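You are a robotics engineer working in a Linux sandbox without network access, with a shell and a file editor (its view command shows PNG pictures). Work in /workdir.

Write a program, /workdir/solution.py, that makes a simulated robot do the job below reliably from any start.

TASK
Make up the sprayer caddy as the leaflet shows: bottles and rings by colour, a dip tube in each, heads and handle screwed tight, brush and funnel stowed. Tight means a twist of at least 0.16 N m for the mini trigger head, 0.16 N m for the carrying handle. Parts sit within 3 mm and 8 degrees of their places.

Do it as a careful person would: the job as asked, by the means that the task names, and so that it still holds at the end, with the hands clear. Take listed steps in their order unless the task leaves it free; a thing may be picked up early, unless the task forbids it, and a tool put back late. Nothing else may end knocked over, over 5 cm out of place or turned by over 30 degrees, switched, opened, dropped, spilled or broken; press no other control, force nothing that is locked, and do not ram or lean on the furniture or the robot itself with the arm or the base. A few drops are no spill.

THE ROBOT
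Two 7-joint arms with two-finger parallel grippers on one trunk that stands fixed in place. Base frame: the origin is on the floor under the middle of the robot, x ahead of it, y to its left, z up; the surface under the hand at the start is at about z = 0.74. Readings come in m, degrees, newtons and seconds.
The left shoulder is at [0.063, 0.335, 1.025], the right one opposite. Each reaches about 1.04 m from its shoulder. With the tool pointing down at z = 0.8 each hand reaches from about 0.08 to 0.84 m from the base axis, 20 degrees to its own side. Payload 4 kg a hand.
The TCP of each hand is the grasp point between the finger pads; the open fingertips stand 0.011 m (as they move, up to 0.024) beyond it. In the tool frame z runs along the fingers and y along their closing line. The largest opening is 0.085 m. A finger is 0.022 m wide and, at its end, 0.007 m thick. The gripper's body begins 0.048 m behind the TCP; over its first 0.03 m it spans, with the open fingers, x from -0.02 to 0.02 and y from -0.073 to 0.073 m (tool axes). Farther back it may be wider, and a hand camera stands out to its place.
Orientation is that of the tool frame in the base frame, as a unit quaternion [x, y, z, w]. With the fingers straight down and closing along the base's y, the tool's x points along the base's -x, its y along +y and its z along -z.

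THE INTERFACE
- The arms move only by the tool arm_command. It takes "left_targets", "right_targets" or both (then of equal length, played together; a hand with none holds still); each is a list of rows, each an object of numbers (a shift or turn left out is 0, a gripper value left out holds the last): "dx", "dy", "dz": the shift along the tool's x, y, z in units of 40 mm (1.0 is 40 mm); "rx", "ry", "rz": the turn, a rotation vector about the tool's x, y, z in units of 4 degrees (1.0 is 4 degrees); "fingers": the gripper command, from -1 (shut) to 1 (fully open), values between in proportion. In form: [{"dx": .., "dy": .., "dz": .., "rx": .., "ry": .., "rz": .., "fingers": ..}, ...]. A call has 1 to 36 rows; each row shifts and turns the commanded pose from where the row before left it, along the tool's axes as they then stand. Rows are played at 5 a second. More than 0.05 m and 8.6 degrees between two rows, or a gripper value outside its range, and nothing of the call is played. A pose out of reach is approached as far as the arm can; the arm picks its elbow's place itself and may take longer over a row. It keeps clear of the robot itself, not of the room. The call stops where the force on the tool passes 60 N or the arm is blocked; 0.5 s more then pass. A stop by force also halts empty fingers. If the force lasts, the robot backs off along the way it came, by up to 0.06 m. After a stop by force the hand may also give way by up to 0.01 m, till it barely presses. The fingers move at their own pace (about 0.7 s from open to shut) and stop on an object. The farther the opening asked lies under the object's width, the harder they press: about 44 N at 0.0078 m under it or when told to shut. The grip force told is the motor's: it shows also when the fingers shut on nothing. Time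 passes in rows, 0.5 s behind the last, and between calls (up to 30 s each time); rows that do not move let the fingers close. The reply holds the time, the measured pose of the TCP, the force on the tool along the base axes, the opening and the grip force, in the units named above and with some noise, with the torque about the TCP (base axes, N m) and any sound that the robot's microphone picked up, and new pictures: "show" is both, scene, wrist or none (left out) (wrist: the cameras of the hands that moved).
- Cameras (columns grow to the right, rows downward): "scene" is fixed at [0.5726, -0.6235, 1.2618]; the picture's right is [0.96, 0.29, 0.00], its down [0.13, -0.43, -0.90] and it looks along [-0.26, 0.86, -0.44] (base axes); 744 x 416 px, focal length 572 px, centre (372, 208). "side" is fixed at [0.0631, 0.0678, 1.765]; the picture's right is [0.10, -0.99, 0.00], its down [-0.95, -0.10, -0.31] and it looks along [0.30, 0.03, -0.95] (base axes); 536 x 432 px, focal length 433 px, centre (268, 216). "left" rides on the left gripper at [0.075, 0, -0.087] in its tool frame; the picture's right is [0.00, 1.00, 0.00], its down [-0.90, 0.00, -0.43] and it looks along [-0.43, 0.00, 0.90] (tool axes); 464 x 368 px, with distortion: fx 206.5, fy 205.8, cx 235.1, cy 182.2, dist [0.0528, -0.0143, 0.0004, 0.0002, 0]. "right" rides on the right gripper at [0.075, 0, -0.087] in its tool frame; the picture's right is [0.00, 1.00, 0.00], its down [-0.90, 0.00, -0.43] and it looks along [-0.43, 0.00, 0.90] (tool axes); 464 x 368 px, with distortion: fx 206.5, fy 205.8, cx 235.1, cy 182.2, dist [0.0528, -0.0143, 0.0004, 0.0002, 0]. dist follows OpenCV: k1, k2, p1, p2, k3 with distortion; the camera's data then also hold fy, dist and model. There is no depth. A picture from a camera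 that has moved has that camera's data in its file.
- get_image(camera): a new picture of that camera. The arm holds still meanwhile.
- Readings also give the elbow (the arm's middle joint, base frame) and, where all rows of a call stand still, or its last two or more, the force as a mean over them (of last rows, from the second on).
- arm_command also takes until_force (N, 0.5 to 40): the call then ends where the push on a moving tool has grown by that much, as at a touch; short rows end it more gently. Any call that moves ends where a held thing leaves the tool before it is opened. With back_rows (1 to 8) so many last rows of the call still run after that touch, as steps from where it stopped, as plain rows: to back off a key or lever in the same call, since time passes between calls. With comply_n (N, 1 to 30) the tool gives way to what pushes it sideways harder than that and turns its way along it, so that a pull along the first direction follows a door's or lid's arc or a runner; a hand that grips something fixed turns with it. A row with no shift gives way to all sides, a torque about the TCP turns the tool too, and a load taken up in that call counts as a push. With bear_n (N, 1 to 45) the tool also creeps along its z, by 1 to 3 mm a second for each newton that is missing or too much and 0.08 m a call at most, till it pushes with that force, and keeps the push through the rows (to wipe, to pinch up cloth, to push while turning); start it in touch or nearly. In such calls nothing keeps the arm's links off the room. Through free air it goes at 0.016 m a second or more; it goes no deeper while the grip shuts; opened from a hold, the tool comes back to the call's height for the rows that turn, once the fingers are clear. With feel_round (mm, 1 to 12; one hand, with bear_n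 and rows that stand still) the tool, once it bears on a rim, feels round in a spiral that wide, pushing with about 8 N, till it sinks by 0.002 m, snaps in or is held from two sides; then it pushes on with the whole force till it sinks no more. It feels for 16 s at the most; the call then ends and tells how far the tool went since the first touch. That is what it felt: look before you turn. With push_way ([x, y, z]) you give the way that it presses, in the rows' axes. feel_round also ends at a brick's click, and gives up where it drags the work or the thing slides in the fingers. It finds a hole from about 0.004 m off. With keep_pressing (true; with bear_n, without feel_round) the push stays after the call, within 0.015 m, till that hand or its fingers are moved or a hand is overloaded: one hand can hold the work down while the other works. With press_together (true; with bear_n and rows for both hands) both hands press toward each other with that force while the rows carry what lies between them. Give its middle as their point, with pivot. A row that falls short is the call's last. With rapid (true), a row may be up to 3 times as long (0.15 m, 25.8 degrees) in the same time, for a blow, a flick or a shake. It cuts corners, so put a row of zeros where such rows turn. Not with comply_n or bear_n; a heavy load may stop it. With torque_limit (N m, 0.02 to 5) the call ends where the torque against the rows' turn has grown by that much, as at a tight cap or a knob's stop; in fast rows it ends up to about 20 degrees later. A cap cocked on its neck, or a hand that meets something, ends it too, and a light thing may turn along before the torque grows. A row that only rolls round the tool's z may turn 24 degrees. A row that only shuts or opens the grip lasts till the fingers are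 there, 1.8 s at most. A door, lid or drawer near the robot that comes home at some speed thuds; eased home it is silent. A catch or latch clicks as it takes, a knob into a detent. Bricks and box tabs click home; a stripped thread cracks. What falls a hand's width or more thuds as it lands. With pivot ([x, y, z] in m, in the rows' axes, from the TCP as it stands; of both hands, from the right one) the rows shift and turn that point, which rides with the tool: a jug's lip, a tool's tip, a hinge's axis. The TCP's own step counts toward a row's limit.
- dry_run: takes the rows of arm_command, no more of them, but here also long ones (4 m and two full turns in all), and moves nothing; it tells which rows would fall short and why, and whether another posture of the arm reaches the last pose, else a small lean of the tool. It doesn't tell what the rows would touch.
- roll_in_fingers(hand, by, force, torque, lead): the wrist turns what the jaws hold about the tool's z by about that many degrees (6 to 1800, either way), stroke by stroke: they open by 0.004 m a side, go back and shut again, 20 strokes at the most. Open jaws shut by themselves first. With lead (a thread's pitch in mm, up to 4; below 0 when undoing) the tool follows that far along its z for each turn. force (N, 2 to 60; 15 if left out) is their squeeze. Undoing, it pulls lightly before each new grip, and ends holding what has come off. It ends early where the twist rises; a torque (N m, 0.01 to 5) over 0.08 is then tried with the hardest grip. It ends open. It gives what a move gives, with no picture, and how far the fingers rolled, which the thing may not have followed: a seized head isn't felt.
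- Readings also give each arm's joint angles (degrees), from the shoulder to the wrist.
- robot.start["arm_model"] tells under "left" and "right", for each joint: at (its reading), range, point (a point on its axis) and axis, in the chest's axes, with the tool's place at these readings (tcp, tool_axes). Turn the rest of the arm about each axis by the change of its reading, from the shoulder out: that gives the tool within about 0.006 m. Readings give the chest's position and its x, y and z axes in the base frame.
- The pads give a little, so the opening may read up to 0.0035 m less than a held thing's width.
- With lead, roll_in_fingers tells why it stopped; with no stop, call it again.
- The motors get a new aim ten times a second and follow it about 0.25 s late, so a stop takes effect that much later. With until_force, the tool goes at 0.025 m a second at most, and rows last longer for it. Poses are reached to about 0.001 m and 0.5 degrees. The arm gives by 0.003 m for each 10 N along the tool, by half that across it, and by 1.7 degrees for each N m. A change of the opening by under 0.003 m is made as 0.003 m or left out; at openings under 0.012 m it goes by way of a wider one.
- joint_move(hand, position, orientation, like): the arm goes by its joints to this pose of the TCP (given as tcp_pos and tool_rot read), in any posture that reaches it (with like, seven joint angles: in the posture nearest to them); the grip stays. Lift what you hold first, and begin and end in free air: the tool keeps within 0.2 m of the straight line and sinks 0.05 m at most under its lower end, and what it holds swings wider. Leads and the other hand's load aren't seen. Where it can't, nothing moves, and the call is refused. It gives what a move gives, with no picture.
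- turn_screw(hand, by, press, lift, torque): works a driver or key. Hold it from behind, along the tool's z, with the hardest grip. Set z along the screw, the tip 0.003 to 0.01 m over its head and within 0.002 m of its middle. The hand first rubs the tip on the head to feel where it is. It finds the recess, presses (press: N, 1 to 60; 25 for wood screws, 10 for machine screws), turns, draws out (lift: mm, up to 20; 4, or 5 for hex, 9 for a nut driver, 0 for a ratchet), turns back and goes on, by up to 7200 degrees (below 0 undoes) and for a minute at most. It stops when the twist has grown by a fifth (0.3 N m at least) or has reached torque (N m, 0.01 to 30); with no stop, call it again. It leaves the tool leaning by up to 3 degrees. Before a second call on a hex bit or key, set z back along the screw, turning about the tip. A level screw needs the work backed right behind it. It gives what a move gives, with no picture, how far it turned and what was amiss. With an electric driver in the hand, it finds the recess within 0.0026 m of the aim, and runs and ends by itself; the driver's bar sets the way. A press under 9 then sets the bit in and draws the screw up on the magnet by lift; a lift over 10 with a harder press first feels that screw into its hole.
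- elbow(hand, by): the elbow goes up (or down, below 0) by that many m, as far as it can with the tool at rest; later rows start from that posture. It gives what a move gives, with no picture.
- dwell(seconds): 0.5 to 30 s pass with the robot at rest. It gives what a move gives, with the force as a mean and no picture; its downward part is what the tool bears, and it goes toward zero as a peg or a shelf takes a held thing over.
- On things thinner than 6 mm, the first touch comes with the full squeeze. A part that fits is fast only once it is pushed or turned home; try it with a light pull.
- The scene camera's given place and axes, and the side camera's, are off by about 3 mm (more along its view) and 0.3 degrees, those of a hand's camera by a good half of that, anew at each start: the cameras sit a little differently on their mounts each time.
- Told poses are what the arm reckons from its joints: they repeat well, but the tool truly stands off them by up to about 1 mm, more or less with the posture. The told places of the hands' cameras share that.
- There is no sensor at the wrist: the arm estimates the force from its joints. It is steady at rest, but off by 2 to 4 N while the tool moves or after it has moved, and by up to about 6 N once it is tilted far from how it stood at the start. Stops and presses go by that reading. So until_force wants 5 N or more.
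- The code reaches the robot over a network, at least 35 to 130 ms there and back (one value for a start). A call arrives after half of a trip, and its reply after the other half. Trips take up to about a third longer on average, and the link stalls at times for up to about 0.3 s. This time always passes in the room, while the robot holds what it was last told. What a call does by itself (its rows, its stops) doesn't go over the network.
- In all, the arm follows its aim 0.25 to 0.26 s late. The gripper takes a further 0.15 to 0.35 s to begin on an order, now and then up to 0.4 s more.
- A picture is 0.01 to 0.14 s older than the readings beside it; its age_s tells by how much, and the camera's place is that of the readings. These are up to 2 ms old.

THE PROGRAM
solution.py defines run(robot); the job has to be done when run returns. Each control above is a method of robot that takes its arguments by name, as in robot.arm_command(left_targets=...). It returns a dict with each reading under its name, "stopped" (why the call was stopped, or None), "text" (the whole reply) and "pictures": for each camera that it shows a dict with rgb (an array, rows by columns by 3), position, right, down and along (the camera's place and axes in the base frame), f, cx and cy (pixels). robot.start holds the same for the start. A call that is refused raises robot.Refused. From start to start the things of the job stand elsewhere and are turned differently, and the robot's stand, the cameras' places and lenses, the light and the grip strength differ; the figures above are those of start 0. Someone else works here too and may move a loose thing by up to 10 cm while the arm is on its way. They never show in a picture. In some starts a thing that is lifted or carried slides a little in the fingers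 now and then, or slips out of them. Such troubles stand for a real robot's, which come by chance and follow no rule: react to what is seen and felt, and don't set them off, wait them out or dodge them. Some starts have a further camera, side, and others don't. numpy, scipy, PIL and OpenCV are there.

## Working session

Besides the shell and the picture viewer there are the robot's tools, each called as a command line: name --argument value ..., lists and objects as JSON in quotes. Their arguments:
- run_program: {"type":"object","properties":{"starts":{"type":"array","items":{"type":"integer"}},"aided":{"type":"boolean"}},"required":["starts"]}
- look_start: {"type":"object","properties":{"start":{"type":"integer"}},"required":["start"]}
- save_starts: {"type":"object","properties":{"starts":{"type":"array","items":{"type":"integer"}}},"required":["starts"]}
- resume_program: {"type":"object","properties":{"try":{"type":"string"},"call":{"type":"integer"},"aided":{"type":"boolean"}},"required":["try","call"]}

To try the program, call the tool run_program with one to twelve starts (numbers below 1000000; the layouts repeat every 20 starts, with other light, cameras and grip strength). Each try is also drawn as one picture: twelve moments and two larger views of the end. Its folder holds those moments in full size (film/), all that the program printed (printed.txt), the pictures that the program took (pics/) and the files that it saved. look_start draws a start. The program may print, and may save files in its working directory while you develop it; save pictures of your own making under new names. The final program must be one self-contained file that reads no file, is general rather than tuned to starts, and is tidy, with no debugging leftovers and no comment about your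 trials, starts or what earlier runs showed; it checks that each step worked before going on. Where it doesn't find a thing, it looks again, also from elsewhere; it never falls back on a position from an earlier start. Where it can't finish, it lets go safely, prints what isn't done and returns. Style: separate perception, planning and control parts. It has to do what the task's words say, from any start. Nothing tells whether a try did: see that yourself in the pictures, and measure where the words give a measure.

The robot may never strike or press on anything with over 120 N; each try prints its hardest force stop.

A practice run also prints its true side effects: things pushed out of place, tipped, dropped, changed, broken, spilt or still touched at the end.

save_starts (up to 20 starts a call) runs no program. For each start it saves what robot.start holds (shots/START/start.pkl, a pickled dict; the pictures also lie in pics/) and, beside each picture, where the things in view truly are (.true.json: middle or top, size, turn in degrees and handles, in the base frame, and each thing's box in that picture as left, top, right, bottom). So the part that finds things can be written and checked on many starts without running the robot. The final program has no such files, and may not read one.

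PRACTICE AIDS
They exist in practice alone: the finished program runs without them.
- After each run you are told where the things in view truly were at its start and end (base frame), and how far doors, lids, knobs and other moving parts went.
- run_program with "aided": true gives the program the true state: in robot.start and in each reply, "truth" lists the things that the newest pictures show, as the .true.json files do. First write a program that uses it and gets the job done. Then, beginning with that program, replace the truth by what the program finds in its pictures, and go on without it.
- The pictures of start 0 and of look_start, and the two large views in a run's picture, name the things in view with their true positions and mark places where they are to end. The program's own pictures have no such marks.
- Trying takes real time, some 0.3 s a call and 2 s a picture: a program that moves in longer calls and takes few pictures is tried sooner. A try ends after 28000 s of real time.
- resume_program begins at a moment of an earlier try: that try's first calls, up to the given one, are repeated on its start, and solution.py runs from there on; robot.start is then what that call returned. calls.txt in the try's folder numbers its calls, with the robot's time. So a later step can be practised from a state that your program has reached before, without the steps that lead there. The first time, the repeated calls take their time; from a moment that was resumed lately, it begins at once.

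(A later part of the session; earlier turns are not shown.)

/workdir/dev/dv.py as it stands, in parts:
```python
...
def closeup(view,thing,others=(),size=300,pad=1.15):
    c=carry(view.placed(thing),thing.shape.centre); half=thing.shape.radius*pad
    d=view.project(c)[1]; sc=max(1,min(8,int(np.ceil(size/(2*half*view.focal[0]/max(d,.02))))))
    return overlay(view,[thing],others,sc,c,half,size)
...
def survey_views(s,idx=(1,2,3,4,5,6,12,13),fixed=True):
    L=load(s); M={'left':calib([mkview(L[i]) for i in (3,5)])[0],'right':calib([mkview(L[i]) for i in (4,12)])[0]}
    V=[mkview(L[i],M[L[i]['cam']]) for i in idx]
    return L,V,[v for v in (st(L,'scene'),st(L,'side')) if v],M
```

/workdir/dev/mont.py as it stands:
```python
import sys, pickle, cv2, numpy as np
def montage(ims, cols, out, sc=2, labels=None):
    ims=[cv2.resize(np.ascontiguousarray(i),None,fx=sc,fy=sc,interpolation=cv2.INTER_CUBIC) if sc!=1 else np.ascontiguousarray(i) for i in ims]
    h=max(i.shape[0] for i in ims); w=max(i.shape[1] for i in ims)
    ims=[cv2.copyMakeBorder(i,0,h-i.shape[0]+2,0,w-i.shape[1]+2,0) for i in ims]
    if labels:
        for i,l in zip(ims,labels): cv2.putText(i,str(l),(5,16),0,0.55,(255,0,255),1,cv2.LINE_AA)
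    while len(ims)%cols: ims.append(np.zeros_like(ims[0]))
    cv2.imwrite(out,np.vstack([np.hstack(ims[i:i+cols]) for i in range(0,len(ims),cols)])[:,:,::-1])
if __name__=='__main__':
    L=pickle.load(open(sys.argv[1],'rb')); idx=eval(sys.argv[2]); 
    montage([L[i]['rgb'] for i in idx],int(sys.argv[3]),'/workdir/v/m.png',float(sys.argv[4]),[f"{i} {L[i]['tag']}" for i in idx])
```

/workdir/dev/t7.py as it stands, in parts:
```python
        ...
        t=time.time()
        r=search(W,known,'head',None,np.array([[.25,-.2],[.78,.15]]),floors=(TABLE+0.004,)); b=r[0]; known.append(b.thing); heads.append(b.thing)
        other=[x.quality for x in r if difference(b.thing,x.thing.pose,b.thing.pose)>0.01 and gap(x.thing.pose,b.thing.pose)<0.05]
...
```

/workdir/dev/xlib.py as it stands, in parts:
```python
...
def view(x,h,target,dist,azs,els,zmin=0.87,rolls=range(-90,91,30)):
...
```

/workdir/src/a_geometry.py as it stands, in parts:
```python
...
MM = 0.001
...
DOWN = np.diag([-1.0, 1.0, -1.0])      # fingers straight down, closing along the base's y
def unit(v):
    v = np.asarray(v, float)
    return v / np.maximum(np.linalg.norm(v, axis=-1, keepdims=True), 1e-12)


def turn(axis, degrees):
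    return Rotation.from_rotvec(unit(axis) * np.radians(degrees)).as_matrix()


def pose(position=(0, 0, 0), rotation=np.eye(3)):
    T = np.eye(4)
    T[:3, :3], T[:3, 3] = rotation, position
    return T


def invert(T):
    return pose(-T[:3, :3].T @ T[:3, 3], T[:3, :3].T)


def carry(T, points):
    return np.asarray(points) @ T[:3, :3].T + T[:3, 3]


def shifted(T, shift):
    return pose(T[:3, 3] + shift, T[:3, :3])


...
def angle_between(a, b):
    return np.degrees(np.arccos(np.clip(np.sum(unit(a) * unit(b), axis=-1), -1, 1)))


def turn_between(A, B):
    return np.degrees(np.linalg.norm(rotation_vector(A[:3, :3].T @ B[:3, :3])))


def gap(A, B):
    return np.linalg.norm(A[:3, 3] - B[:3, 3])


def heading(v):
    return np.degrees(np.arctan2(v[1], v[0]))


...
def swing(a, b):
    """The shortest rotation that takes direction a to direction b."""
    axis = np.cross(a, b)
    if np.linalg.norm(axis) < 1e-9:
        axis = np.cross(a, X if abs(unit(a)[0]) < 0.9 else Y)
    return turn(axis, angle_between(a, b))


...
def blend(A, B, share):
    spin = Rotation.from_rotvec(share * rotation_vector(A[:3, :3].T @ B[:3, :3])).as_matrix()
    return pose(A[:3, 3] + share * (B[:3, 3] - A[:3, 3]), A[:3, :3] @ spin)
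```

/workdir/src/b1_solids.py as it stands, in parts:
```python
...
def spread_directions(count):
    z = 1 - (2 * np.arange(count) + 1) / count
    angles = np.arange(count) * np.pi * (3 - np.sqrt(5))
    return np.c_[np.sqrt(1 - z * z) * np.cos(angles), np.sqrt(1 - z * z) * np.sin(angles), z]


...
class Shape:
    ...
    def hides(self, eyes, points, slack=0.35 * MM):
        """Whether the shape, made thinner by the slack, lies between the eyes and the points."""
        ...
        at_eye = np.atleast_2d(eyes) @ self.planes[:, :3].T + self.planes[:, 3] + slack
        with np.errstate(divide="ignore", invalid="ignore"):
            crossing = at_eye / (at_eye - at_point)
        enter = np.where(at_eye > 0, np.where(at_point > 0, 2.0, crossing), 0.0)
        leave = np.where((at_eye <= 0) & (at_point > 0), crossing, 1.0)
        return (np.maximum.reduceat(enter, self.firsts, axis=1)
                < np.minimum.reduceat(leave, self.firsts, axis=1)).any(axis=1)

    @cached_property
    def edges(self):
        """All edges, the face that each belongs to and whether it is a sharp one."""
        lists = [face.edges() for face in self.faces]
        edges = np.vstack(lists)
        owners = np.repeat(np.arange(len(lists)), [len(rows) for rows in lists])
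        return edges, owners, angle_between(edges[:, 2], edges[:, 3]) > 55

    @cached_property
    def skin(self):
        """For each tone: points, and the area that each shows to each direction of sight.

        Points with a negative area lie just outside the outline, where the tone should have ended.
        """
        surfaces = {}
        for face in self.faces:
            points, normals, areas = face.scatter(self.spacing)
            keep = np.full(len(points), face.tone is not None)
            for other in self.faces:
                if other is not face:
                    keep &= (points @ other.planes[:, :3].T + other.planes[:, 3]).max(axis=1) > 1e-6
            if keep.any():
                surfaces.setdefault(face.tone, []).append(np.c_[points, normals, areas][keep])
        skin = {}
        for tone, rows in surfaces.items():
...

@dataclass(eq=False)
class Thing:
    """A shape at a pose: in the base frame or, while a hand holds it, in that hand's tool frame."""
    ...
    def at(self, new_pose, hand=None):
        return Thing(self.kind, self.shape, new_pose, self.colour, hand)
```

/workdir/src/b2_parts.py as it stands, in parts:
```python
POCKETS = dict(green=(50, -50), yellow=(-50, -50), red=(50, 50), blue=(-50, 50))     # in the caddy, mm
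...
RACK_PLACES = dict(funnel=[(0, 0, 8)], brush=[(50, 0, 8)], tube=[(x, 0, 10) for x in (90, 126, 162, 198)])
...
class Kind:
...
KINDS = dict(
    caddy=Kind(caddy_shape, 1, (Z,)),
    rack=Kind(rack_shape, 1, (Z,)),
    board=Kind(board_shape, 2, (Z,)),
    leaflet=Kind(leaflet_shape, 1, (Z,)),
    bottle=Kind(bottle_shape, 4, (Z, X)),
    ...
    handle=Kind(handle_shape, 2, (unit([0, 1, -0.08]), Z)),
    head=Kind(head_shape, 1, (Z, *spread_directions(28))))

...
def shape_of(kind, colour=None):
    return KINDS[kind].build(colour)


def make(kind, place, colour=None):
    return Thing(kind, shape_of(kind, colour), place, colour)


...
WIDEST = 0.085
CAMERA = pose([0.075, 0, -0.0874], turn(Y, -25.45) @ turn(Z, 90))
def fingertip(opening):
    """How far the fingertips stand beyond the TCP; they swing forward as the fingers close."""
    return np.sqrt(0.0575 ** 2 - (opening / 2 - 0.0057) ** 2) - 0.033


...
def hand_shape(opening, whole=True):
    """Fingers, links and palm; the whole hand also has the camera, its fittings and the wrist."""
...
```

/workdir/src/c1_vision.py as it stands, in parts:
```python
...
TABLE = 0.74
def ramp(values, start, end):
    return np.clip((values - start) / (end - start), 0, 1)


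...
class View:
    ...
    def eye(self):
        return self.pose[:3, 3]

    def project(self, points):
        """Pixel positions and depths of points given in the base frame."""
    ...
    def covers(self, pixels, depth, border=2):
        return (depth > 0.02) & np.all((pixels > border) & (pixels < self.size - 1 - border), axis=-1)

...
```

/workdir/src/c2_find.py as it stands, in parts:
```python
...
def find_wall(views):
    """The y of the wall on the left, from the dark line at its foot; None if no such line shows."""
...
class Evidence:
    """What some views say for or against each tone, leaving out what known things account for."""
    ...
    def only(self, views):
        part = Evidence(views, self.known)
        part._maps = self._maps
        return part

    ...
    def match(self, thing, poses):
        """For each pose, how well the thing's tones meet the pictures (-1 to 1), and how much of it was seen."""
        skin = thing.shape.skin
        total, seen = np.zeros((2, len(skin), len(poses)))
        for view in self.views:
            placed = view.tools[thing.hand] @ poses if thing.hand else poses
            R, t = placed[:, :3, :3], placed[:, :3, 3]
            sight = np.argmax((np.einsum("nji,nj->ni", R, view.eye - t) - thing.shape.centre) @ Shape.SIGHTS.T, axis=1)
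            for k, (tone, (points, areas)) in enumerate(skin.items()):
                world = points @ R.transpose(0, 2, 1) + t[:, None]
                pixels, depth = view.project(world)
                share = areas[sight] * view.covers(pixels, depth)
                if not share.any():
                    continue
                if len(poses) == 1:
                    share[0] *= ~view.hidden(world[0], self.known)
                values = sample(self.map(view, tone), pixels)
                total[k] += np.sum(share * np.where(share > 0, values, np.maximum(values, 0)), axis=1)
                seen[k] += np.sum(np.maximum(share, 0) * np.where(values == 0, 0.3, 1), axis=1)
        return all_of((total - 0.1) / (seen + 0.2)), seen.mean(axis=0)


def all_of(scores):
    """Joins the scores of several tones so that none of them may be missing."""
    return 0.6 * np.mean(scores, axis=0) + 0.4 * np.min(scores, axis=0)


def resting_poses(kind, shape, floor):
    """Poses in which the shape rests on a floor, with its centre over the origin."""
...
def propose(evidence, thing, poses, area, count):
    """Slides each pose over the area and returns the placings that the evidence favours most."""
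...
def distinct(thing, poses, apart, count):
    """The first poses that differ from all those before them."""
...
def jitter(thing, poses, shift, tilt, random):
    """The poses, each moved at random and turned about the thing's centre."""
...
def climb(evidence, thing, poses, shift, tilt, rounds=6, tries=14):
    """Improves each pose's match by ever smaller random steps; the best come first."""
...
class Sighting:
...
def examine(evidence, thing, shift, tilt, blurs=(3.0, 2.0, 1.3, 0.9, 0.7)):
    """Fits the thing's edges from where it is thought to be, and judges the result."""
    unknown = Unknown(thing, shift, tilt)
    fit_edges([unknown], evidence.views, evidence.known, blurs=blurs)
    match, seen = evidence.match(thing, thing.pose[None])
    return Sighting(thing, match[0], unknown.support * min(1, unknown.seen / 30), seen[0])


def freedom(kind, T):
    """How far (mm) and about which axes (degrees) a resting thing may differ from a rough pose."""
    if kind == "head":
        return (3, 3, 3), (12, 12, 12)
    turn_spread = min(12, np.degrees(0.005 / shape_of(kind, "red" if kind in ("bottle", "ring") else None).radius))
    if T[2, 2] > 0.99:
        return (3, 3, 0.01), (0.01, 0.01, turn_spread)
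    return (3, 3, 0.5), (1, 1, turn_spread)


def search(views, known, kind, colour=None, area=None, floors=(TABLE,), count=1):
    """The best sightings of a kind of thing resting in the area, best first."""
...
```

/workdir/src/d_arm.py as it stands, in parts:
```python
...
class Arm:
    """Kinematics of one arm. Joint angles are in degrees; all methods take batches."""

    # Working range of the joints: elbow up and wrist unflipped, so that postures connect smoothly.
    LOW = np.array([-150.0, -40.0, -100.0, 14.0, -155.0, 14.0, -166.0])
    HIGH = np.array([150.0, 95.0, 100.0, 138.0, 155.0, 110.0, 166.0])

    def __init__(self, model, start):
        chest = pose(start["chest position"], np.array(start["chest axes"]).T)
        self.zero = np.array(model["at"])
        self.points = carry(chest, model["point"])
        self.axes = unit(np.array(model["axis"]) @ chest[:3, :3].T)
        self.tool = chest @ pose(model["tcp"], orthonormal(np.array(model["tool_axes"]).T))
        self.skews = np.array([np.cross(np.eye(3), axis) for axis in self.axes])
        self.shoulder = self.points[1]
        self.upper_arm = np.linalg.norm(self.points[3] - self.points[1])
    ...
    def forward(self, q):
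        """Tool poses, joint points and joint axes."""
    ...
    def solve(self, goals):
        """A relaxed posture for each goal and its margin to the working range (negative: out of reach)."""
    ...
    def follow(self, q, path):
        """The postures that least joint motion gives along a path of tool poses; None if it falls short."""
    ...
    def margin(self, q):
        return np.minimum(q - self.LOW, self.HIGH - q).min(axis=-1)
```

```bash
cd /workdir && python3 - <<'EOF'
def sub(f,a,b):
    s=open(f).read(); assert a in s,(f,a); open(f,'w').write(s.replace(a,b))
sub('src/c2_find.py','all_of((total - 0.1) / (seen + 0.2)), seen.mean(axis=0)','all_of(total / (seen + 0.2)) - 0.1 / (seen.mean(axis=0) + 0.2), seen.mean(axis=0)')
s=open('src/b1_solids.py').read()
i=s.index('    @cached_property\n    def probes'); j=s.index('@dataclass(eq=False)\nclass Thing')
s=s[:i]+'''    @cached_property
    def probes(self):
        """Points along the edges, dense enough to stand for the shape when it is checked against others."""
        edges = np.vstack([solid.edges() for solid in self.solids])
        points = np.vstack([np.linspace(start, end, 2 + int(np.linalg.norm(end - start) / (4 * MM)))
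                            for start, end in edges[:, :2]])
        points = np.vstack([self.corners, points[self.distance(points) > -0.2 * MM]])
        return points[np.unique(np.round(points / (2.5 * MM)), axis=0, return_index=True)[1]]

    def nearest(self, points, limit):
        """The distance to the nearest of the points, or the limit if that is less."""
        reach = max(limit, 0)
        points = points[np.all((points > self.low - reach) & (points < self.high + reach), axis=1)]
        return min(limit, self.distance(points).min()) if len(points) else limit


'''+s[j:]
open('src/b1_solids.py','w').write(s)
sub('src/b2_parts.py','head=Kind(head_shape, 1, (Z, *spread_directions(28))))','head=Kind(head_shape, 1, (Z, unit([0, 1, -0.1]), unit([0, -1, -0.1]), *spread_directions(28))))')
sub('src/d_arm.py','''    LOW = np.array([-150.0, -40.0, -100.0, 14.0, -155.0, 14.0, -166.0])
    HIGH = np.array([150.0, 95.0, 100.0, 138.0, 155.0, 110.0, 166.0])
''','''    LOW = np.array([-150.0, -40.0, -100.0, 14.0, -155.0, 14.0, -166.0])
    HIGH = np.array([150.0, 95.0, 100.0, 141.0, 155.0, 112.0, 166.0])
    GIRTH = 0.065       # radius of the links
''')
s=open('src/d_arm.py').read().rstrip('\n')+'''

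    def balls(self, q):
        """Centres of the balls that stand for the upper arm and the forearm."""
        joints = self.forward(q)[1][:, [1, 3, 5]]
        shares = np.linspace(0.2, 1, 5)[:, None]
        return (joints[:, :-1, None] * (1 - shares) + joints[:, 1:, None] * shares).reshape(len(joints), -1, 3)
'''
open('src/d_arm.py','w').write(s)
EOF
cat > src/e1_space.py <<'EOF'
# ======================================================================================
# Planning: free space and routes through it
# ======================================================================================

HANDS = ("left", "right")
OTHER = dict(left="right", right="left")
FAR = 0.02              # more room than this makes no difference
FACING = turn(Z, 180) @ DOWN     # fingers down, with the last joint in the middle of its range
PARKED = dict(left=pose([0.33, 0.35, 1.12], FACING), right=pose([0.34, -0.33, 1.08], FACING))


def whole_hand(opening):
    return hand_shape(round(opening, 3))


def advanced(T, distance):
    """The tool pose moved along its own fingers."""
    return shifted(T, distance * T[:3, 2])


def line(A, B, step=0.045, degrees=8.0):
    """Poses from just after A up to B, no farther apart than the given steps."""
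    count = int(max(1, np.ceil(gap(A, B) / step), np.ceil(turn_between(A, B) / degrees)))
    return [blend(A, B, (k + 1) / count) for k in range(count)]


def separation(shape, T, things, limit=FAR):
    """How near a shape comes to the things; negative where it enters one."""
    if things:
        back = invert(T)
        distances = shape.distance(carry(back, [thing.centre for thing in things]))
        for distance, thing in zip(distances, things):
            if distance < thing.shape.radius + limit and limit > 0:
                relative = back @ thing.pose
                limit = shape.nearest(carry(relative, thing.shape.probes), limit)
                limit = thing.shape.nearest(carry(invert(relative), shape.probes), limit)
    return limit


@dataclass
class Posture:
    """How an arm stands, and what its hand holds."""
    joints: np.ndarray
    tool: np.ndarray
    opening: float
    load: Thing = None

    def bodies(self):
        """The hand and its load as things in the base frame."""
        hand = Thing("gripper", whole_hand(self.opening), self.tool)
        return [hand] + ([self.load.at(self.tool @ self.load.pose)] if self.load else [])


class Space:
    """The room as one arm meets it: table, wall, the robot's stand, things and the other arm."""

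    STAND = 0.13        # the hands stay ahead of this x

    def __init__(self, arm, things, wall, other_arm, other):
        self.arm, self.wall = arm, wall
        self.things = list(things) + other.bodies()
        self.balls = other_arm.balls(other.joints)[0]

    def bounds(self, shape, poses):
        """For each pose, the room to the table, the wall and the stand."""
        corners = shape.corners @ poses[..., :3, :3].swapaxes(-1, -2) + poses[..., None, :3, 3]
        return np.minimum(corners - [self.STAND, -np.inf, TABLE], [np.inf, self.wall - 4 * MM, np.inf] - corners).min(axis=(-1, -2))

    def room(self, shape, T, also=()):
        to_arm = shape.distance(carry(invert(T), self.balls)).min() - Arm.GIRTH
        return separation(shape, T, self.things + list(also), min(FAR, self.bounds(shape, T), to_arm))

    def elbow_room(self, q):
        """For each posture, how near the arm's links come to anything."""
        balls = self.arm.balls(q)
        room = np.minimum(self.wall - balls[..., 1], balls[..., 2] - TABLE)
        room = np.minimum(room, np.linalg.norm(balls[:, :, None] - self.balls, axis=3).min(axis=2) - Arm.GIRTH)
        for thing in self.things:
            near = np.linalg.norm(balls - thing.centre, axis=2) < thing.shape.radius + Arm.GIRTH + FAR
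            room[near] = np.minimum(room[near], thing.shape.distance(carry(invert(thing.pose), balls[near])))
        return room.min(axis=1) - Arm.GIRTH

    def carrying(self, T, opening, load):
        """The room round a hand and its load."""
        room = self.room(whole_hand(opening), T)
        return min(room, self.room(load.shape, T @ load.pose)) if load else room


@dataclass
class Leg:
    """A stretch of a route: tool poses to be passed in rows or, with joints, one move by the joints."""
    poses: list
    joints: np.ndarray = None


class Router:
    """Finds a way for a hand, with what it holds, from where it is to a goal."""

    MARGIN = 0.015

    def __init__(self, space, start, goal):
        self.space, self.arm, self.start, self.goal = space, space.arm, start, goal
        self.relaxed = self.arm.solve(goal)[0][0]
        self.ends = [(T, self._room(T)) for T in (start.tool, goal)]
        self.least_elbow_room = min(0.012, space.elbow_room([start.joints, self.relaxed]).min() - 2 * MM)
        self.least_margin = min(0, self.arm.margin(start.joints) - 1)

    def _room(self, T):
        return self.space.carrying(T, self.start.opening, self.start.load)

    def _clear(self, poses, postures):
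        if (postures is None or self.arm.margin(postures).min() < self.least_margin
                or self.space.elbow_room(postures).min() < self.least_elbow_room):
            return False
        for T in poses[::2] + poses[1::2]:
            needed = min([self.MARGIN] + [room - 1.5 * MM + 0.1 * gap(T, end) for end, room in self.ends])
            if self._room(T) < needed:
                return False
        return True

    def _by_rows(self, q, A, B):
        poses = line(A, B, 0.015, 6)
        postures = self.arm.follow(q, poses)
        return (Leg(line(A, B)), postures[-1]) if self._clear(poses, postures) else None

    def _by_joints(self, q, A, B):
        (end,), (margin,) = self.arm.solve(B)
        postures = np.linspace(q, end, 3 + int(max(np.abs(end - q).max() / 5, gap(A, B) / 0.02)))[1:]
        poses = list(self.arm.forward(postures)[0])
        sinks = min(T[2, 3] for T in poses) < min(A[2, 3], B[2, 3]) - 0.04
        if margin < 0 or sinks or not self._clear(poses, postures):
            return None
        return Leg(poses[:-1] + [B], end), end

    def _through(self, waypoints):
        """Straight up, across and straight down; the crossing goes by the joints where rows would twist the arm."""
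        legs, q, stops = [], self.start.joints, [self.start.tool, *waypoints, self.goal]
        for k, (A, B) in enumerate(zip(stops, stops[1:])):
            crossing = 0 < k < len(stops) - 2
            if gap(A, B) < 1e-6 and turn_between(A, B) < 1e-3 and not crossing:
                continue
            found = self._by_rows(q, A, B)
            if crossing and (found is None or np.abs(found[1] - self.arm.solve(B)[0][0]).max() > 22):
                found = self._by_joints(q, A, B) if min(self._room(A), self._room(B)) >= self.MARGIN else None
            if found is None:
                return None
            legs.append(found[0])
            q = found[1]
        return legs

    def _raised(self, T, height):
        """The pose lifted until hand and load are above the height, and drawn in if that is out of reach."""
        lowest = min(carry(body.pose, body.shape.corners)[:, 2].min()
                     for body in Posture(None, T, self.start.opening, self.start.load).bodies())
        rise = max(0.0, height - lowest)
        inward = unit(([0.42, self.arm.shoulder[1] / 2, 0] - T[:3, 3]) * [1, 1, 0])
        options = np.array([shifted(T, rise * Z + pull * inward) for pull in (0, 0.03, 0.06, 0.1, 0.15)])
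        good = (self.arm.solve(options)[1] > 2) & (self.space.bounds(whole_hand(self.start.opening), options) > self.MARGIN)
        return options[np.argmax(good)]

    def find(self):
        """The legs of a route, or None."""
        A, B = self.start.tool, self.goal
        for height in (0.0, 0.87, 0.91, 0.95, 1.0):
            legs = self._through([self._raised(A, height), self._raised(B, height)] if height else [A, B])
            if legs:
                return legs
        random = np.random.default_rng(0)
        for _ in range(24):
            height = random.uniform(0.88, 1.02)
            ends = self._raised(A, height), self._raised(B, height)
            share = random.uniform(0, 1)
            halfway = self.arm.forward((1 - share) * self.start.joints + share * self.relaxed)[0][0]
            place = [0.42, self.arm.shoulder[1] / 2, 1.08] + random.uniform(-1, 1, 3) * [0.08, 0.12, 0.06]
            legs = self._through([ends[0], pose(place, halfway[:3, :3]), ends[1]])
            if legs:
                return legs
        return None
EOF
cat > src/e2_grasps.py <<'EOF'
# ======================================================================================
# Planning: grasps
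# ======================================================================================

@dataclass(eq=False)
class Grasp:
    tool: np.ndarray    # the tool's pose in the part's frame
    width: float
    cost: float
    final: bool         # whether the part can be fitted with it


def pinches(width, edge, tilts, sides=(0,), end=1, overlap=6.0, offset=0.0, cost=0.0, final=False):
    """Grasps across a part's z axis, given in millimetres.

    The fingers come from the top (end 1) or the bottom (end -1), lean by the tilt, and reach as far as the edge.
    Coming from the side, they pass the axis by the overlap. The offset moves them along their closing line.
    """
    grasps = []
    for tilt, side, flip in itertools.product(tilts, sides, (1, -1)):
        radial, closing = turn(Z, side).T[:2]
        sin, cos = np.sin(np.radians(tilt)), np.cos(np.radians(tilt))
        approach, across = sin * radial - end * cos * Z, cos * radial + end * sin * Z
        corner = np.interp(tilt, [0, 15, 45, 70, 90], [-11, -5, 0, overlap / 2, overlap]) * radial + edge * Z
        tcp = (corner + 11 * across + offset * closing) * MM - fingertip(width * MM) * approach
        axes = np.array([np.cross(flip * closing, approach), flip * closing, approach]).T
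        grasps.append(Grasp(pose(tcp, axes), width * MM, cost + (tilt / 100 if final else 0), final))
    return grasps


def shows_end(shape, grasp):
    """Whether the hand's own camera sees the end of the part that goes in first."""
    end = shape.corners[shape.corners[:, 2] < shape.low[2] + 4 * MM]
    in_tool = carry(invert(grasp.tool), end)
    in_camera = carry(invert(CAMERA), in_tool)
    seen = np.abs(in_camera[:, 1]) < 0.8 * in_camera[:, 2]
    seen &= ~hand_shape(round(grasp.width, 3), False).hides(CAMERA[:3, 3], in_tool)
    return (seen & ~shape.hides(carry(grasp.tool, CAMERA[:3, 3]), end)).mean() > 0.15


@lru_cache(maxsize=None)
def grasps_of(kind):
    around = range(0, 360, 30)
    if kind == "bottle":
        grasps = (pinches(42, 48, (0, 15, 30, 45), final=True)
                  + pinches(19.4, 84, (0, 15, 30), sides=(0, 30, 60), cost=0.6, final=True)
                  + pinches(42, 8, (70, 90), overlap=10, cost=0.2) + pinches(42, 30, (70, 90), overlap=10, end=-1, cost=0.2))
    elif kind == "ring":
        grasps = pinches(33, 1.8, (0, 10, 20, 30), final=True)
    elif kind == "tube":
        grasps = (pinches(12, 87.5, (0, 12, 24, 36), final=True) + pinches(12, 87.5, (60, 90), overlap=4, cost=0.3)
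                  + pinches(12.4, 78, (60, 90), end=-1, overlap=4, cost=0.3) + pinches(4.2, 25, (90,), overlap=2, cost=0.5))
    elif kind == "brush":
        grasps = (pinches(14.7, 80, (0, 15, 30, 45, 60), final=True) + pinches(14.7, 88, (30, 45, 60), cost=0.3, final=True)
                  + pinches(11.8, 10, (70, 90), overlap=4, cost=0.2) + pinches(11.8, 45, (45, 70), end=-1, overlap=4, cost=0.2))
    elif kind == "funnel":
        grasps = (pinches(44, 55, (0, 20, 40, 60), final=True) + pinches(4.6, 56, (0,), offset=19.7, cost=0.3, final=True)
                  + pinches(44, 55, (90,), overlap=8, cost=0.2) + pinches(8.6, 26, (45, 70, 90), end=-1, overlap=4, cost=0.3)
                  + pinches(44, 68, (45, 70), end=-1, cost=0.4))
    elif kind == "handle":
        grasps = pinches(16.2, 131, (0,), final=True) + pinches(16.2, 131, (25, 45), sides=(0, 180), cost=0.3)
        for edge in (40, 65, 90):
            grasps += pinches(14, edge, (50, 70, 90), around, cost=abs(edge - 65) / 200)
            grasps += pinches(14, edge + 22, (50, 70), around, end=-1, cost=abs(edge - 65) / 200)
    else:
        grasps = (pinches(18.4, 29, (0,), final=True)
                  + pinches(18.4, 29, (25, 45, 70, 90), sides=(0, 180), overlap=10, cost=0.4)
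                  + pinches(27, 8, (45, 70, 90), range(0, 360, 15), end=-1, overlap=7, cost=0.25)
                  + pinches(27, 14, (0, 25, 45, 70, 90), range(0, 360, 15), end=-1, overlap=7)
                  + pinches(27, 1, (45, 70), around, overlap=7, cost=0.3))
    shape = shape_of(kind, "red")
    part = [Thing(kind, shape, np.eye(4))]
    grasps = [grasp for grasp in grasps if grasp.width < 5 * MM and kind == "funnel"
              or separation(whole_hand(grasp.width + 0.008), grasp.tool, part) > 1 * MM]
    for grasp in grasps:
        grasp.cost += 0.8 * (grasp.final and not shows_end(shape, grasp))
    return grasps


def spins(turns, count=24):
    """The turns about the z axis that a symmetry allows."""
    count = turns or count
    return np.array([pose(rotation=turn(Z, 360 * k / count)) for k in range(count)])


# ======================================================================================
# Planning: bringing a part from where it is to where it belongs
# ======================================================================================

BACK_OFF = 0.045        # how far from a grasp the open hand stands before it goes in
MEETING_POINTS = np.array([[0.46, 0.03, 1.01], [0.52, 0.0, 1.03], [0.44, -0.04, 1.04]])


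@dataclass(eq=False)
class Stop:
    """A hand at a resting part, to take it or to leave it there."""
    hand: str
    grasp: Grasp
    place: np.ndarray           # the part's pose
    cost: float
    opening: float = None       # of the hand while it comes or goes empty
    rise: float = None          # the part moves straight up or down by this much
    way: np.ndarray = None      # and above that, by this vector from or to the open

    @property
    def tool(self):
        return self.place @ self.grasp.tool


@dataclass(eq=False)
class Meeting:
    """One hand passing a part to the other."""
    taker: str
    grasp: Grasp                # the taker's
    place: np.ndarray           # the part's pose
    cost: float


class Planner:
    """Chooses hands and grasps for one part. Of a whole plan only the first step is returned."""

    HANDOVER_COST = 1.2

    def __init__(self, arms, things, wall, joints, part, least_room=1.5 * MM):
        self.arms, self.part, self.joints, self.least_room = arms, part, joints, least_room
        self.things, self.wall = [thing for thing in things if thing is not part and not thing.hand], wall
        self.grasps = grasps_of(part.kind)
        self.spaces = {}
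        for hand, other in OTHER.items():
            parked = Posture(arms[other].solve(PARKED[other])[0][0], PARKED[other], WIDEST)
            self.spaces[hand] = Space(arms[hand], self.things, wall, arms[other], parked)

    def lift_needed(self):
        """How far the part must rise to be free of what it rests in."""
        heights = np.arange(0.012, 0.13, 0.004)
        free = (h for h in heights if separation(self.part.shape, shifted(self.part.pose, h * Z), self.things) > 4 * MM)
        holders = [thing for thing in self.things if separation(self.part.shape, self.part.pose, [thing]) < -2 * MM]
        return next(free, heights[-1]) + 4 * MM if holders else 0.02

    def complete(self, stop, rise, ways):
        """Checks the stop for room and works out how the hand comes and goes; False if there is too little."""
        space, grasp, tool = self.spaces[stop.hand], stop.grasp, stop.tool
        rooms = []
        for play in (0.007, 0.004):
            shape = whole_hand(grasp.width + 2 * play)
            room = space.room(shape, tool)
            if room > self.least_room:
                room = min([room] + [space.room(shape, advanced(tool, -BACK_OFF * k / 3)) for k in (1, 2, 3)])
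            rooms.append((min(room, 3 * MM) + play / 4, room, grasp.width + 2 * play))
        _, room, stop.opening = max(rooms)
        if room < self.least_room:
            return False
        shut = whole_hand(grasp.width)
        room = min([room] + [space.room(shut, T) for T in line(tool, shifted(tool, rise * Z), 0.015)])
        load, above = self.part.at(invert(grasp.tool)), shifted(tool, rise * Z)
        for way in ways if room > self.least_room else ():
            poses = line(above, shifted(above, way), 0.01)
            hand_room = min(space.room(shut, T) for T in poses)
            load_room = min(space.room(load.shape, T @ load.pose) for T in poses[0 if len(ways) > 1 else -1:])
            if min(hand_room, load_room + (0 if len(ways) > 1 else 4 * MM)) > self.least_room:
                stop.rise, stop.way = rise, way
                stop.cost += 0.6 * ramp(min(room, hand_room), 5 * MM, 0) + 0.15 * (stop.opening < grasp.width + 0.01) + 0.1 * (way[2] <= 0)
                return True
        return False

    def stops(self, nodes, places, rise, ways, preference=None):
        """For each (hand, grasp) that can work at one of the places, its best stop."""
        found = {}
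        for hand in HANDS:
            arm, space = self.arms[hand], self.spaces[hand]
            options = [Stop(hand, grasp, place, grasp.cost) for owner, grasp in nodes if owner == hand for place in places]
            options = [stop for stop in options if stop.tool[2, 2] < 0.1
                       and space.bounds(whole_hand(stop.grasp.width + 0.008), stop.tool) > self.least_room]
            if not options:
                continue
            tools = np.array([[stop.tool, advanced(stop.tool, -BACK_OFF), shifted(stop.tool, (rise + 0.02) * Z)] for stop in options])
            q, margins = arm.solve(tools)
            elbow_room = space.elbow_room(q).reshape(-1, 3).min(axis=1)
            q, margins = q.reshape(-1, 3, 7), margins.reshape(-1, 3).min(axis=1)
            good = (margins > 1) & (elbow_room > 0.012) & (np.ptp(q, axis=1).max(axis=1) < 60)
            costs = 0.4 * ramp(margins, 14, 0) + 0.2 * (1 + tools[:, 0, 2, 2]) + 0.3 * ramp(elbow_room, 0.035, 0.012)
            costs += preference(hand, q[:, 0]) if preference else np.abs(q[:, 0, 6] - self.joints[hand][6]) / 1200
            for k in np.flatnonzero(good)[np.argsort(costs[good])]:
                stop, node = options[k], (hand, options[k].grasp)
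                stop.cost += costs[k]
                if (node not in found or stop.cost < found[node].cost - 0.05) and self.complete(stop, rise, ways):
                    found[node] = min(stop, found.get(node, stop), key=lambda option: option.cost)
        return found

    def picks(self):
        nodes = list(itertools.product(HANDS, self.grasps))
        return self.stops(nodes, self.part.pose @ spins(KINDS[self.part.kind].turns), self.lift_needed(), [0.02 * Z])

    @lru_cache(maxsize=None)
    def side_by_side(self, held, grasp):
        """The ways in which a second hand can take its grasp while the first has the part, roomiest first."""
        found = []
        for spin in spins(KINDS[self.part.kind].turns, 12):
            tool = spin @ grasp.tool
            if angle_between(tool[:3, 2], held.tool[:3, 2]) < 60:
                continue
            giver, taker = (whole_hand(g.width + 0.014) for g in (held, grasp))
            room = FAR
            for giver_back, taker_back in ((0, 0), (0, 0.02), (0.02, 0), (0, BACK_OFF), (BACK_OFF, 0)):
                other = Thing("gripper", giver, advanced(held.tool, -giver_back))
                room = separation(taker, advanced(tool, -taker_back), [other], room)
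            if room > 4 * MM:
                found.append((0.5 * ramp(room, 0.012, 0.004), Grasp(tool, grasp.width, grasp.cost, grasp.final)))
        return sorted(found, key=lambda entry: entry[0])

    @lru_cache(maxsize=None)
    def meeting(self, giver, held, grasp):
        """Where in the air the other hand can take the part over with the grasp; None if nowhere."""
        taker, best = OTHER[giver], None
        for tightness, turned_grasp in self.side_by_side(held, grasp)[:4]:
            tools = {giver: held.tool, taker: turned_grasp.tool}
            across = unit(tools["right"][:3, 2] - tools["left"][:3, 2])
            middle = (held.tool[:3, 3] + turned_grasp.tool[:3, 3]) / 2
            turns = [turn(Z, yaw) @ turn(X, lean) @ turn(Y, roll) @ swing(across, Y)
                     for yaw in (0, -25, 25) for lean in (0, -20, 20) for roll in range(0, 360, 20)]
            places = np.array([pose(point - R @ middle, R) for R in turns for point in MEETING_POINTS
                               if max((R @ tool[:3, 2])[2] for tool in tools.values()) < 0.1]).reshape(-1, 4, 4)
            if not len(places):
                continue
            costs, postures = np.full(len(places), tightness), {}
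            for hand, tool in tools.items():
                postures[hand], margins = self.arms[hand].solve(places @ tool)
                costs += 0.3 * ramp(margins, 30, 8) + 0.15 * (1 + (places @ tool)[:, 2, 2]) + 99 * (margins < 8)
                costs += np.abs(postures[hand][:, 6] - self.joints[hand][6]) / 2000
            for k in np.argsort(costs)[:12]:
                if costs[k] < (best.cost if best else 9) and self._can_meet(places[k], tools, postures, k, held, grasp):
                    best = Meeting(taker, turned_grasp, places[k], costs[k])
                    break
        return best

    def _can_meet(self, place, tools, postures, k, held, grasp):
        for hand, other in OTHER.items():
            tool, arm = place @ tools[hand], self.arms[hand]
            space = Space(arm, self.things, self.wall, self.arms[other], Posture(postures[other][k], PARKED[other] + 9, 0.0))
            shape = whole_hand(max(held.width, grasp.width) + 0.014)
            q, margins = arm.solve([tool, advanced(tool, -BACK_OFF - 0.02)])
            if margins.min() < 4 or space.elbow_room(q).min() < FAR or space.room(shape, tool) < FAR:
                return False
            if space.room(shape, advanced(tool, -BACK_OFF - 0.02)) < FAR:
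                return False
        return separation(self.part.shape, place, self.things) >= FAR

    def first_step(self, starts, ends):
        """The cheapest way from a start to an end, both given by (hand, grasp), with up to two handovers.

        Returns its cost, its start, and the handover or, without one, the end that comes next.
        """
        best = min(((starts[node].cost + ends[node].cost, starts[node], ends[node]) for node in starts if node in ends),
                   key=lambda plan: plan[0], default=(np.inf, None, None))
        pairs = sorted(itertools.product(starts.values(), ends.values()), key=lambda pair: pair[0].cost + pair[1].cost)
        for start, end in [pair for pair in pairs if pair[0].hand != pair[1].hand][:80]:
            cost = start.cost + end.cost + self.HANDOVER_COST
            meeting = self.meeting(start.hand, start.grasp, end.grasp) if cost < best[0] - 0.3 else None
            if meeting and cost + meeting.cost < best[0]:
                best = cost + meeting.cost, start, meeting
        chains = [(start.cost + middle.cost + end.cost + 2 * self.HANDOVER_COST, start, middle, end)
                  for start, end in [pair for pair in pairs if pair[0].hand == pair[1].hand][:8] for middle in self.grasps]
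        for cost, start, middle, end in sorted(chains, key=lambda chain: chain[0])[:400]:
            if cost < best[0] - 0.8 and self.side_by_side(middle, end.grasp) and self.side_by_side(start.grasp, middle):
                second = self.meeting(OTHER[start.hand], middle, end.grasp)
                meeting = second and self.meeting(start.hand, start.grasp, middle)
                if meeting and cost + meeting.cost + second.cost < best[0]:
                    best = cost + meeting.cost + second.cost, start, meeting
        return best
EOF
cat > dev/worlds.py <<'EOF'
from dv import *
out={}
for s in eval(sys.argv[1]):
    L,V,F,M=survey_views(s,(1,2,3,4,5,6,12,13,16,17,18,19)); known=[]; C=V[8:]; V=V[:8]; yw=find_wall(V); A=np.array([[.21,-.32],[.92,yw]])
    for kind,col in [('caddy',None),('leaflet',None),('rack',None),('board',None)]+[('bottle',c) for c in POCKETS]+[('ring',c) for c in POCKETS]+[('handle',None)]:
        known.append(search(V+(F if kind in('leaflet','bottle') else []),known,kind,col,np.array([[.65,-.15],[1.0,.45]]) if kind=='leaflet' else A,count=1+(kind in('leaflet','rack','board')))[0].thing)
    rack=known[2]; R=[v for v in V if v.hand=='right']
    for kind in ('tube','brush'):
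        for p in RACK_PLACES[kind]: known.append(make(kind,rack.pose@pose(np.array(p)*MM)))
    r=search(R+C,known,'funnel',None,A,floors=(TABLE,TABLE+.008))[0]; r=examine(Evidence(R+C,known),r.thing,2,6); known.append(r.thing); line=f'{s} rack {heading(rack.pose[:3,0]):.0f} board {known[3].pose[:2,3]} funnel {r.support:.2f} {r.thing.pose[2,2]:.2f}'
    for k in range(4):
        r=search(R+C[:3],known,'head',None,np.array([[.25,-.2],[.78,.15]]),floors=(TABLE+0.004,))[0]; r=examine(Evidence(R+C[:3],known),r.thing,3,12); known.append(r.thing); line+=f' {r.support:.2f}'
    print(line,flush=True)
    pickle.dump((yw,[(t.kind,t.pose,t.colour) for t in known]),open(f'/workdir/dev/world{s}.pkl','wb'))
EOF
cd dev; (python3 worlds.py "range(10,20)" > o2.txt &  python3 worlds.py "range(0,10)" > o1.txt; wait); cat o1.txt o2.txt
```

```text
0 rack -5 board [ 0.359 -0.017] funnel 0.55 0.94 0.76 0.74 0.74 0.75
1 rack 1 board [0.438 0.024] funnel 0.74 1.00 0.69 0.67 0.71 0.66
2 rack -2 board [ 0.493 -0.025] funnel 0.70 1.00 0.68 0.68 0.69 0.63
3 rack 3 board [ 0.49  -0.026] funnel 0.41 0.61 0.68 0.66 0.73 0.68
4 rack 3 board [0.491 0.025] funnel 0.86 1.00 0.76 0.73 0.76 0.79
5 rack -0 board [ 0.491 -0.073] funnel 0.79 1.00 0.77 0.75 0.75 0.72
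6 rack -1 board [ 0.441 -0.075] funnel 0.69 1.00 0.63 0.69 0.64 0.61
7 rack -1 board [ 0.529 -0.073] funnel 0.76 1.00 0.76 0.72 0.69 0.78
8 rack 0 board [ 0.491 -0.075] funnel 0.69 1.00 0.70 0.62 0.71 0.67
9 rack 1 board [ 0.438 -0.076] funnel 0.77 1.00 0.78 0.74 0.74 0.75
10 rack -1 board [ 0.53  -0.073] funnel 0.71 1.00 0.72 0.67 0.42 0.70
11 rack -4 board [ 0.547 -0.078] funnel 0.75 1.00 0.74 0.74 0.73 0.71
12 rack 3 board [ 0.439 -0.075] funnel 0.82 1.00 0.76 0.74 0.73 0.73
13 rack 0 board [ 0.44  -0.076] funnel 0.82 1.00 0.77 0.73 0.80 0.74
14 rack -1 board [ 0.49  -0.075] funnel 0.68 1.00 0.66 0.70 0.65 0.67
15 rack -1 board [ 0.449 -0.094] funnel 0.54 1.00 0.76 0.76 0.74 0.74
16 rack -1 board [0.446 0.022] funnel 0.57 0.96 0.73 0.78 0.75 0.73
17 rack -3 board [ 0.52  -0.093] funnel 0.68 1.00 0.73 0.69 0.66 0.67
18 rack 3 board [ 0.442 -0.078] funnel 0.63 0.96 0.72 0.73 0.75 0.69
19 rack 4 board [0.455 0.028] funnel 0.82 0.30 0.74 0.72 0.75 0.66
```

```bash
cd /workdir && python3 - <<'EOF'
s=open('src/c2_find.py').read()
i=s.index('def freedom(kind, T)')
s=s[:i]+'''def freedom(thing):
    """How far (mm) and about which axes (degrees) a resting thing may differ from a rough pose."""
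    spread = min(12, np.degrees(0.005 / thing.shape.radius))
    if thing.pose[2, 2] > 0.995 and thing.kind != "head":
        return (3, 3, 0.7), (0.01, 0.01, spread)
    return (3, 3, 3), (spread if thing.kind in ("head", "funnel") else spread / 2,) * 3


def polish(evidence, sighting, shift, tilt, tries=6):
    """Starts the fit anew from nearby poses, in case it stuck short of the best one."""
    random = np.random.default_rng(2)
    for k in range(tries):
        scale = 1.3 * np.array(k > 0)
        T = jitter(sighting.thing, sighting.thing.pose[None], scale * shift, scale * tilt, random)[0]
        sighting = max(sighting, examine(evidence, sighting.thing.at(T, sighting.thing.hand), shift, tilt),
                       key=lambda option: option.quality)
    return sighting


def search(views, known, kind, colour=None, area=None, floors=(TABLE,), guesses=(), count=1):
    """The best sighting of a kind of thing that rests in the area or at one of the guessed poses."""
    thing = make(kind, np.eye(4), colour)
    evidence = Evidence(views, known)

    def around(T):
        return evidence.only(view for view in views if view.covers(*view.project(carry(T, thing.shape.centre)), border=-60))

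    poses = np.vstack([resting_poses(kind, thing.shape, floor) for floor in floors])
    if kind == "leaflet":
        poses = poses[poses[:, 0, 0] > 0.85]
    poses = propose(evidence, thing, poses, area, 600 * count)
    many = dict(head=6, funnel=2).get(kind, 1)
    poses = poses[np.argsort(-evidence.match(thing, poses)[0])]
    poses = distinct(thing, poses[:200 * count], max(15 * MM, 0.2 * thing.shape.radius), 5 * many * count)
    poses = [climb(around(T), thing, T[None], *freedom(thing.at(T)))[0] for T in poses]
    poses.sort(key=lambda T: -around(T).match(thing, np.array([T, T]))[0][0])
    sightings = [examine(around(T), thing.at(T), *freedom(thing.at(T))) for T in poses[:(2 + many) * count] + list(guesses)]
    best = max(sightings, key=lambda sighting: sighting.quality, default=Sighting(thing, -1.0, 0.0, 0.0))
    if best.seen and best.support < 0.62 and kind not in ("leaflet", "bottle"):
        best = polish(around(best.thing.pose), best, *freedom(best.thing), tries=10 if many > 1 else 3)
    return best
'''
open('src/c2_find.py','w').write(s)
s=open('dev/worlds.py').read().replace("'board')))[0].thing","'board'))).thing").replace("floors=(TABLE,TABLE+.008))[0]; r=examine(Evidence(R+C,known),r.thing,2,6);","guesses=[rack.pose@pose([0,0,.008])]);").replace("floors=(TABLE+0.004,))[0]; r=examine(Evidence(R+C[:3],known),r.thing,3,12);","floors=(TABLE+0.004,));")
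s+='''    ims+=[closeup(min(C,key=lambda v:np.linalg.norm(v.project(h.centre)[0]-[232,130])),h,known,220,1.3) for h in known[-5:]]
montage(ims,5,f'/workdir/v/{sys.argv[2]}.png',1)
'''
open('dev/worlds.py','w').write(s.replace('out={}','ims=[]'))
EOF
cd dev; (python3 worlds.py "(0,15,16,18)" m2 > o2.txt &  python3 worlds.py "(3,8,10,19)" m > o1.txt; wait); cat o1.txt o2.txt
```

```text
Traceback (most recent call last):
  File "/workdir/dev/worlds.py", line 6, in <module>
    known.append(search(V+(F if kind in('leaflet','bottle') else []),known,kind,col,np.array([[.65,-.15],[1.0,.45]]) if kind=='leaflet' else A,count=1+(kind in('leaflet','rack','board'))).thing)
                 ~~~~~~^^^^^^^^^^^^^^^^^^^^^^^^^^^^^^^^^^^^^^^^^^^^^^^^^^^^^^^^^^^^^^^^^^^^^^^^^^^^^^^^^^^^^^^^^^^^^^^^^^^^^^^^^^^^^^^^^^^^^^^^^^^^^^^^^^^^^^^^^^^^^^^^^^^^^^^^^^^^^^^^^^^^
  File "/workdir/src/c2_find.py", line 246, in search
    best = polish(around(best.thing.pose), best, *freedom(best.thing), tries=10 if many > 1 else 3)
  File "/workdir/src/c2_find.py", line 220, in polish
    T = jitter(sighting.thing, sighting.thing.pose[None], scale * shift, scale * tilt, random)[0]
                                                          ~~~~~~^~~~~~~
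TypeError: can't multiply sequence by non-int of type 'numpy.float64'
Traceback (most recent call last):
  File "/workdir/dev/worlds.py", line 10, in <module>
    r=search(R+C,known,'funnel',None,A,guesses=[rack.pose@pose([0,0,.008])]); known.append(r.thing); line=f'{s} rack {heading(rack.pose[:3,0]):.0f} board {known[3].pose[:2,3]} funnel {r.support:.2f} {r.thing.pose[2,2]:.2f}'
  File "/workdir/src/c2_find.py", line 246, in search
    best = polish(around(best.thing.pose), best, *freedom(best.thing), tries=10 if many > 1 else 3)
  File "/workdir/src/c2_find.py", line 220, in polish
    T = jitter(sighting.thing, sighting.thing.pose[None], scale * shift, scale * tilt, random)[0]
                                                          ~~~~~~^~~~~~~
TypeError: can't multiply sequence by non-int of type 'numpy.float64'
```

View /workdir/v/m.png

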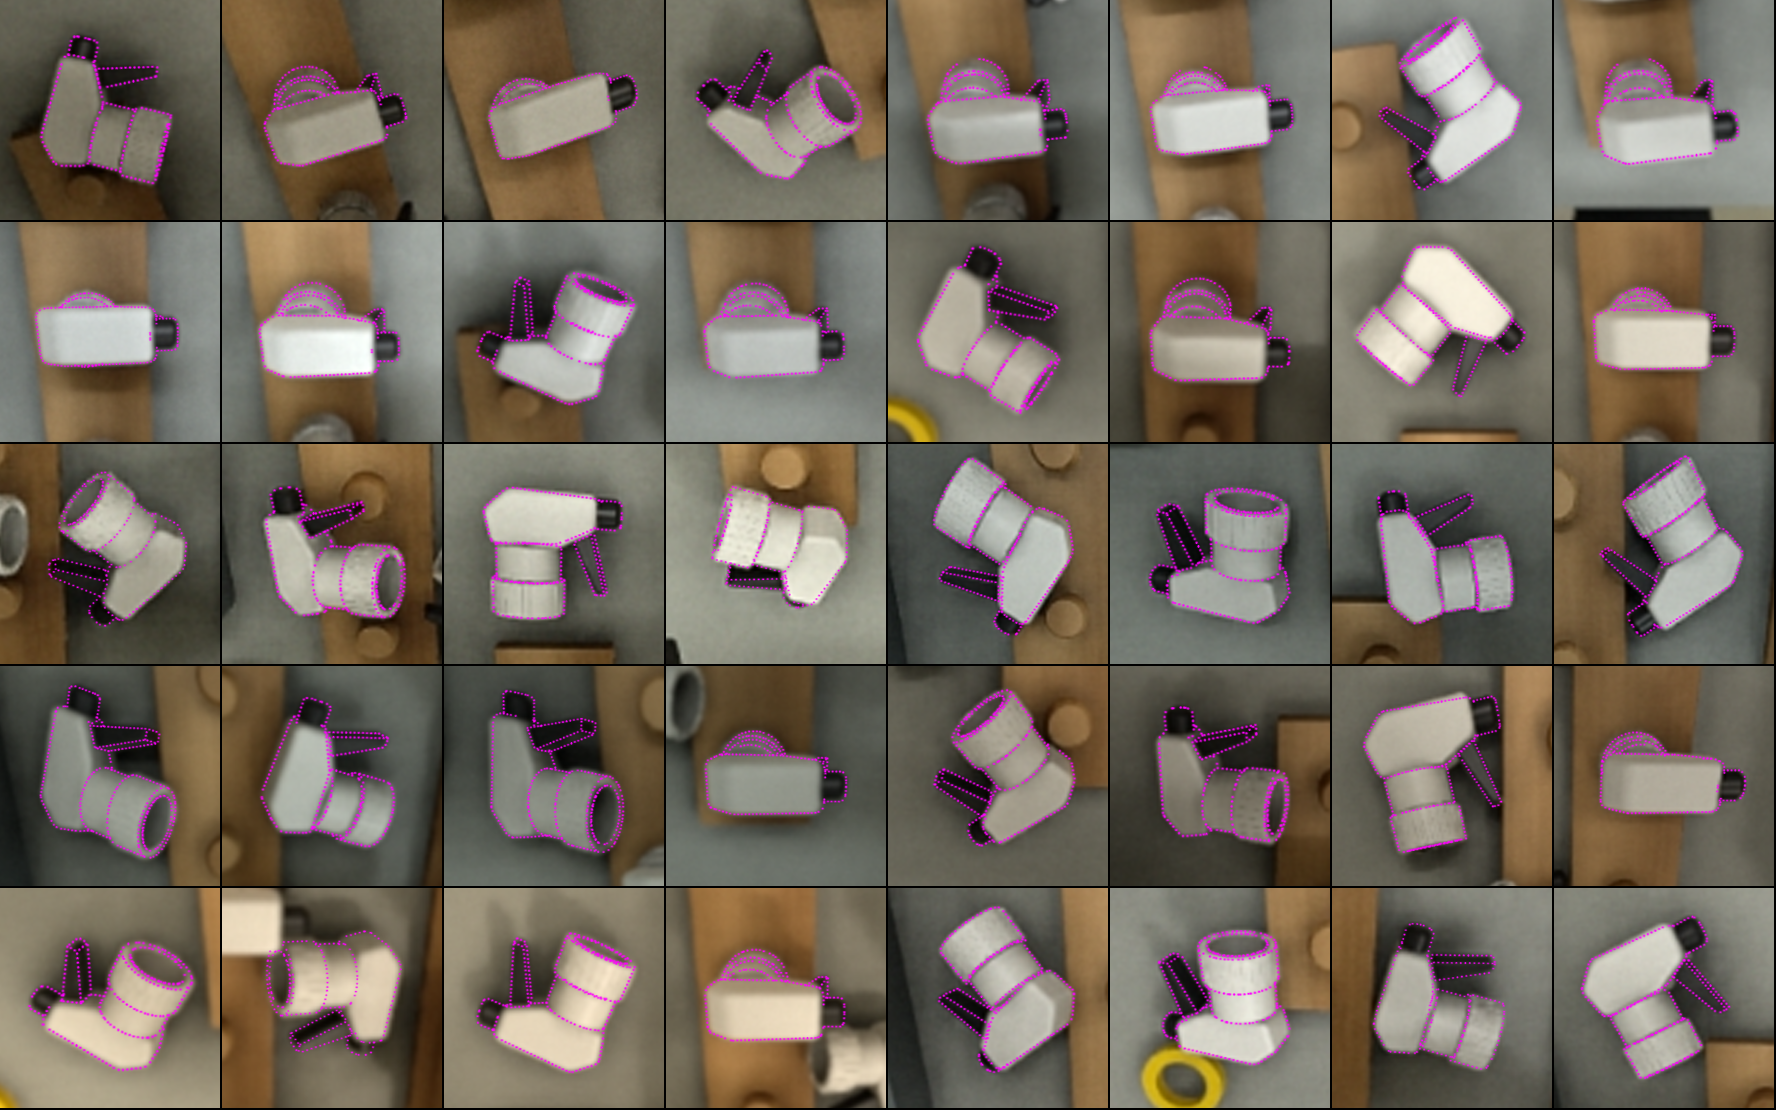

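```bash
cd /workdir && python3 - <<'EOF'
def sub(f,a,b):
    s=open(f).read(); assert a in s,(f,a); open(f,'w').write(s.replace(a,b))
sub('src/c2_find.py','''        scale = 1.3 * np.array(k > 0)
        T = jitter(sighting.thing, sighting.thing.pose[None], scale * shift, scale * tilt, random)[0]''','''        scale = 1.3 if k else 0.0
        T = jitter(sighting.thing, sighting.thing.pose[None], np.multiply(scale, shift), np.multiply(scale, tilt), random)[0]''')
EOF
cd dev; (python3 worlds.py "(0,15,16,18)" m2 > o2.txt &  python3 worlds.py "(3,8,10,19)" m > o1.txt; wait); cat o1.txt o2.txt; python3 -c "
import cv2; i=cv2.imread('/workdir/v/m.png'); cv2.imwrite('/workdir/v/m.png',cv2.resize(i,None,fx=.7,fy=.7,interpolation=cv2.INTER_AREA))"
```

```text
3 rack 3 board [ 0.49  -0.026] funnel 0.55 0.79 0.69 0.72 0.66 0.68
8 rack 0 board [ 0.491 -0.075] funnel 0.66 1.00 0.62 0.63 0.73 0.67
10 rack -0 board [ 0.53  -0.073] funnel 0.65 1.00 0.72 0.67 0.60 0.70
19 rack 4 board [0.455 0.028] funnel 0.82 0.30 0.74 0.72 0.73 0.67
0 rack -5 board [ 0.36  -0.017] funnel 0.80 1.00 0.77 0.74 0.74 0.75
15 rack -1 board [ 0.449 -0.094] funnel 0.82 1.00 0.76 0.76 0.74 0.74
16 rack -1 board [0.446 0.022] funnel 0.82 1.00 0.73 0.77 0.75 0.73
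18 rack 3 board [ 0.442 -0.078] funnel 0.71 1.00 0.72 0.73 0.74 0.62
```

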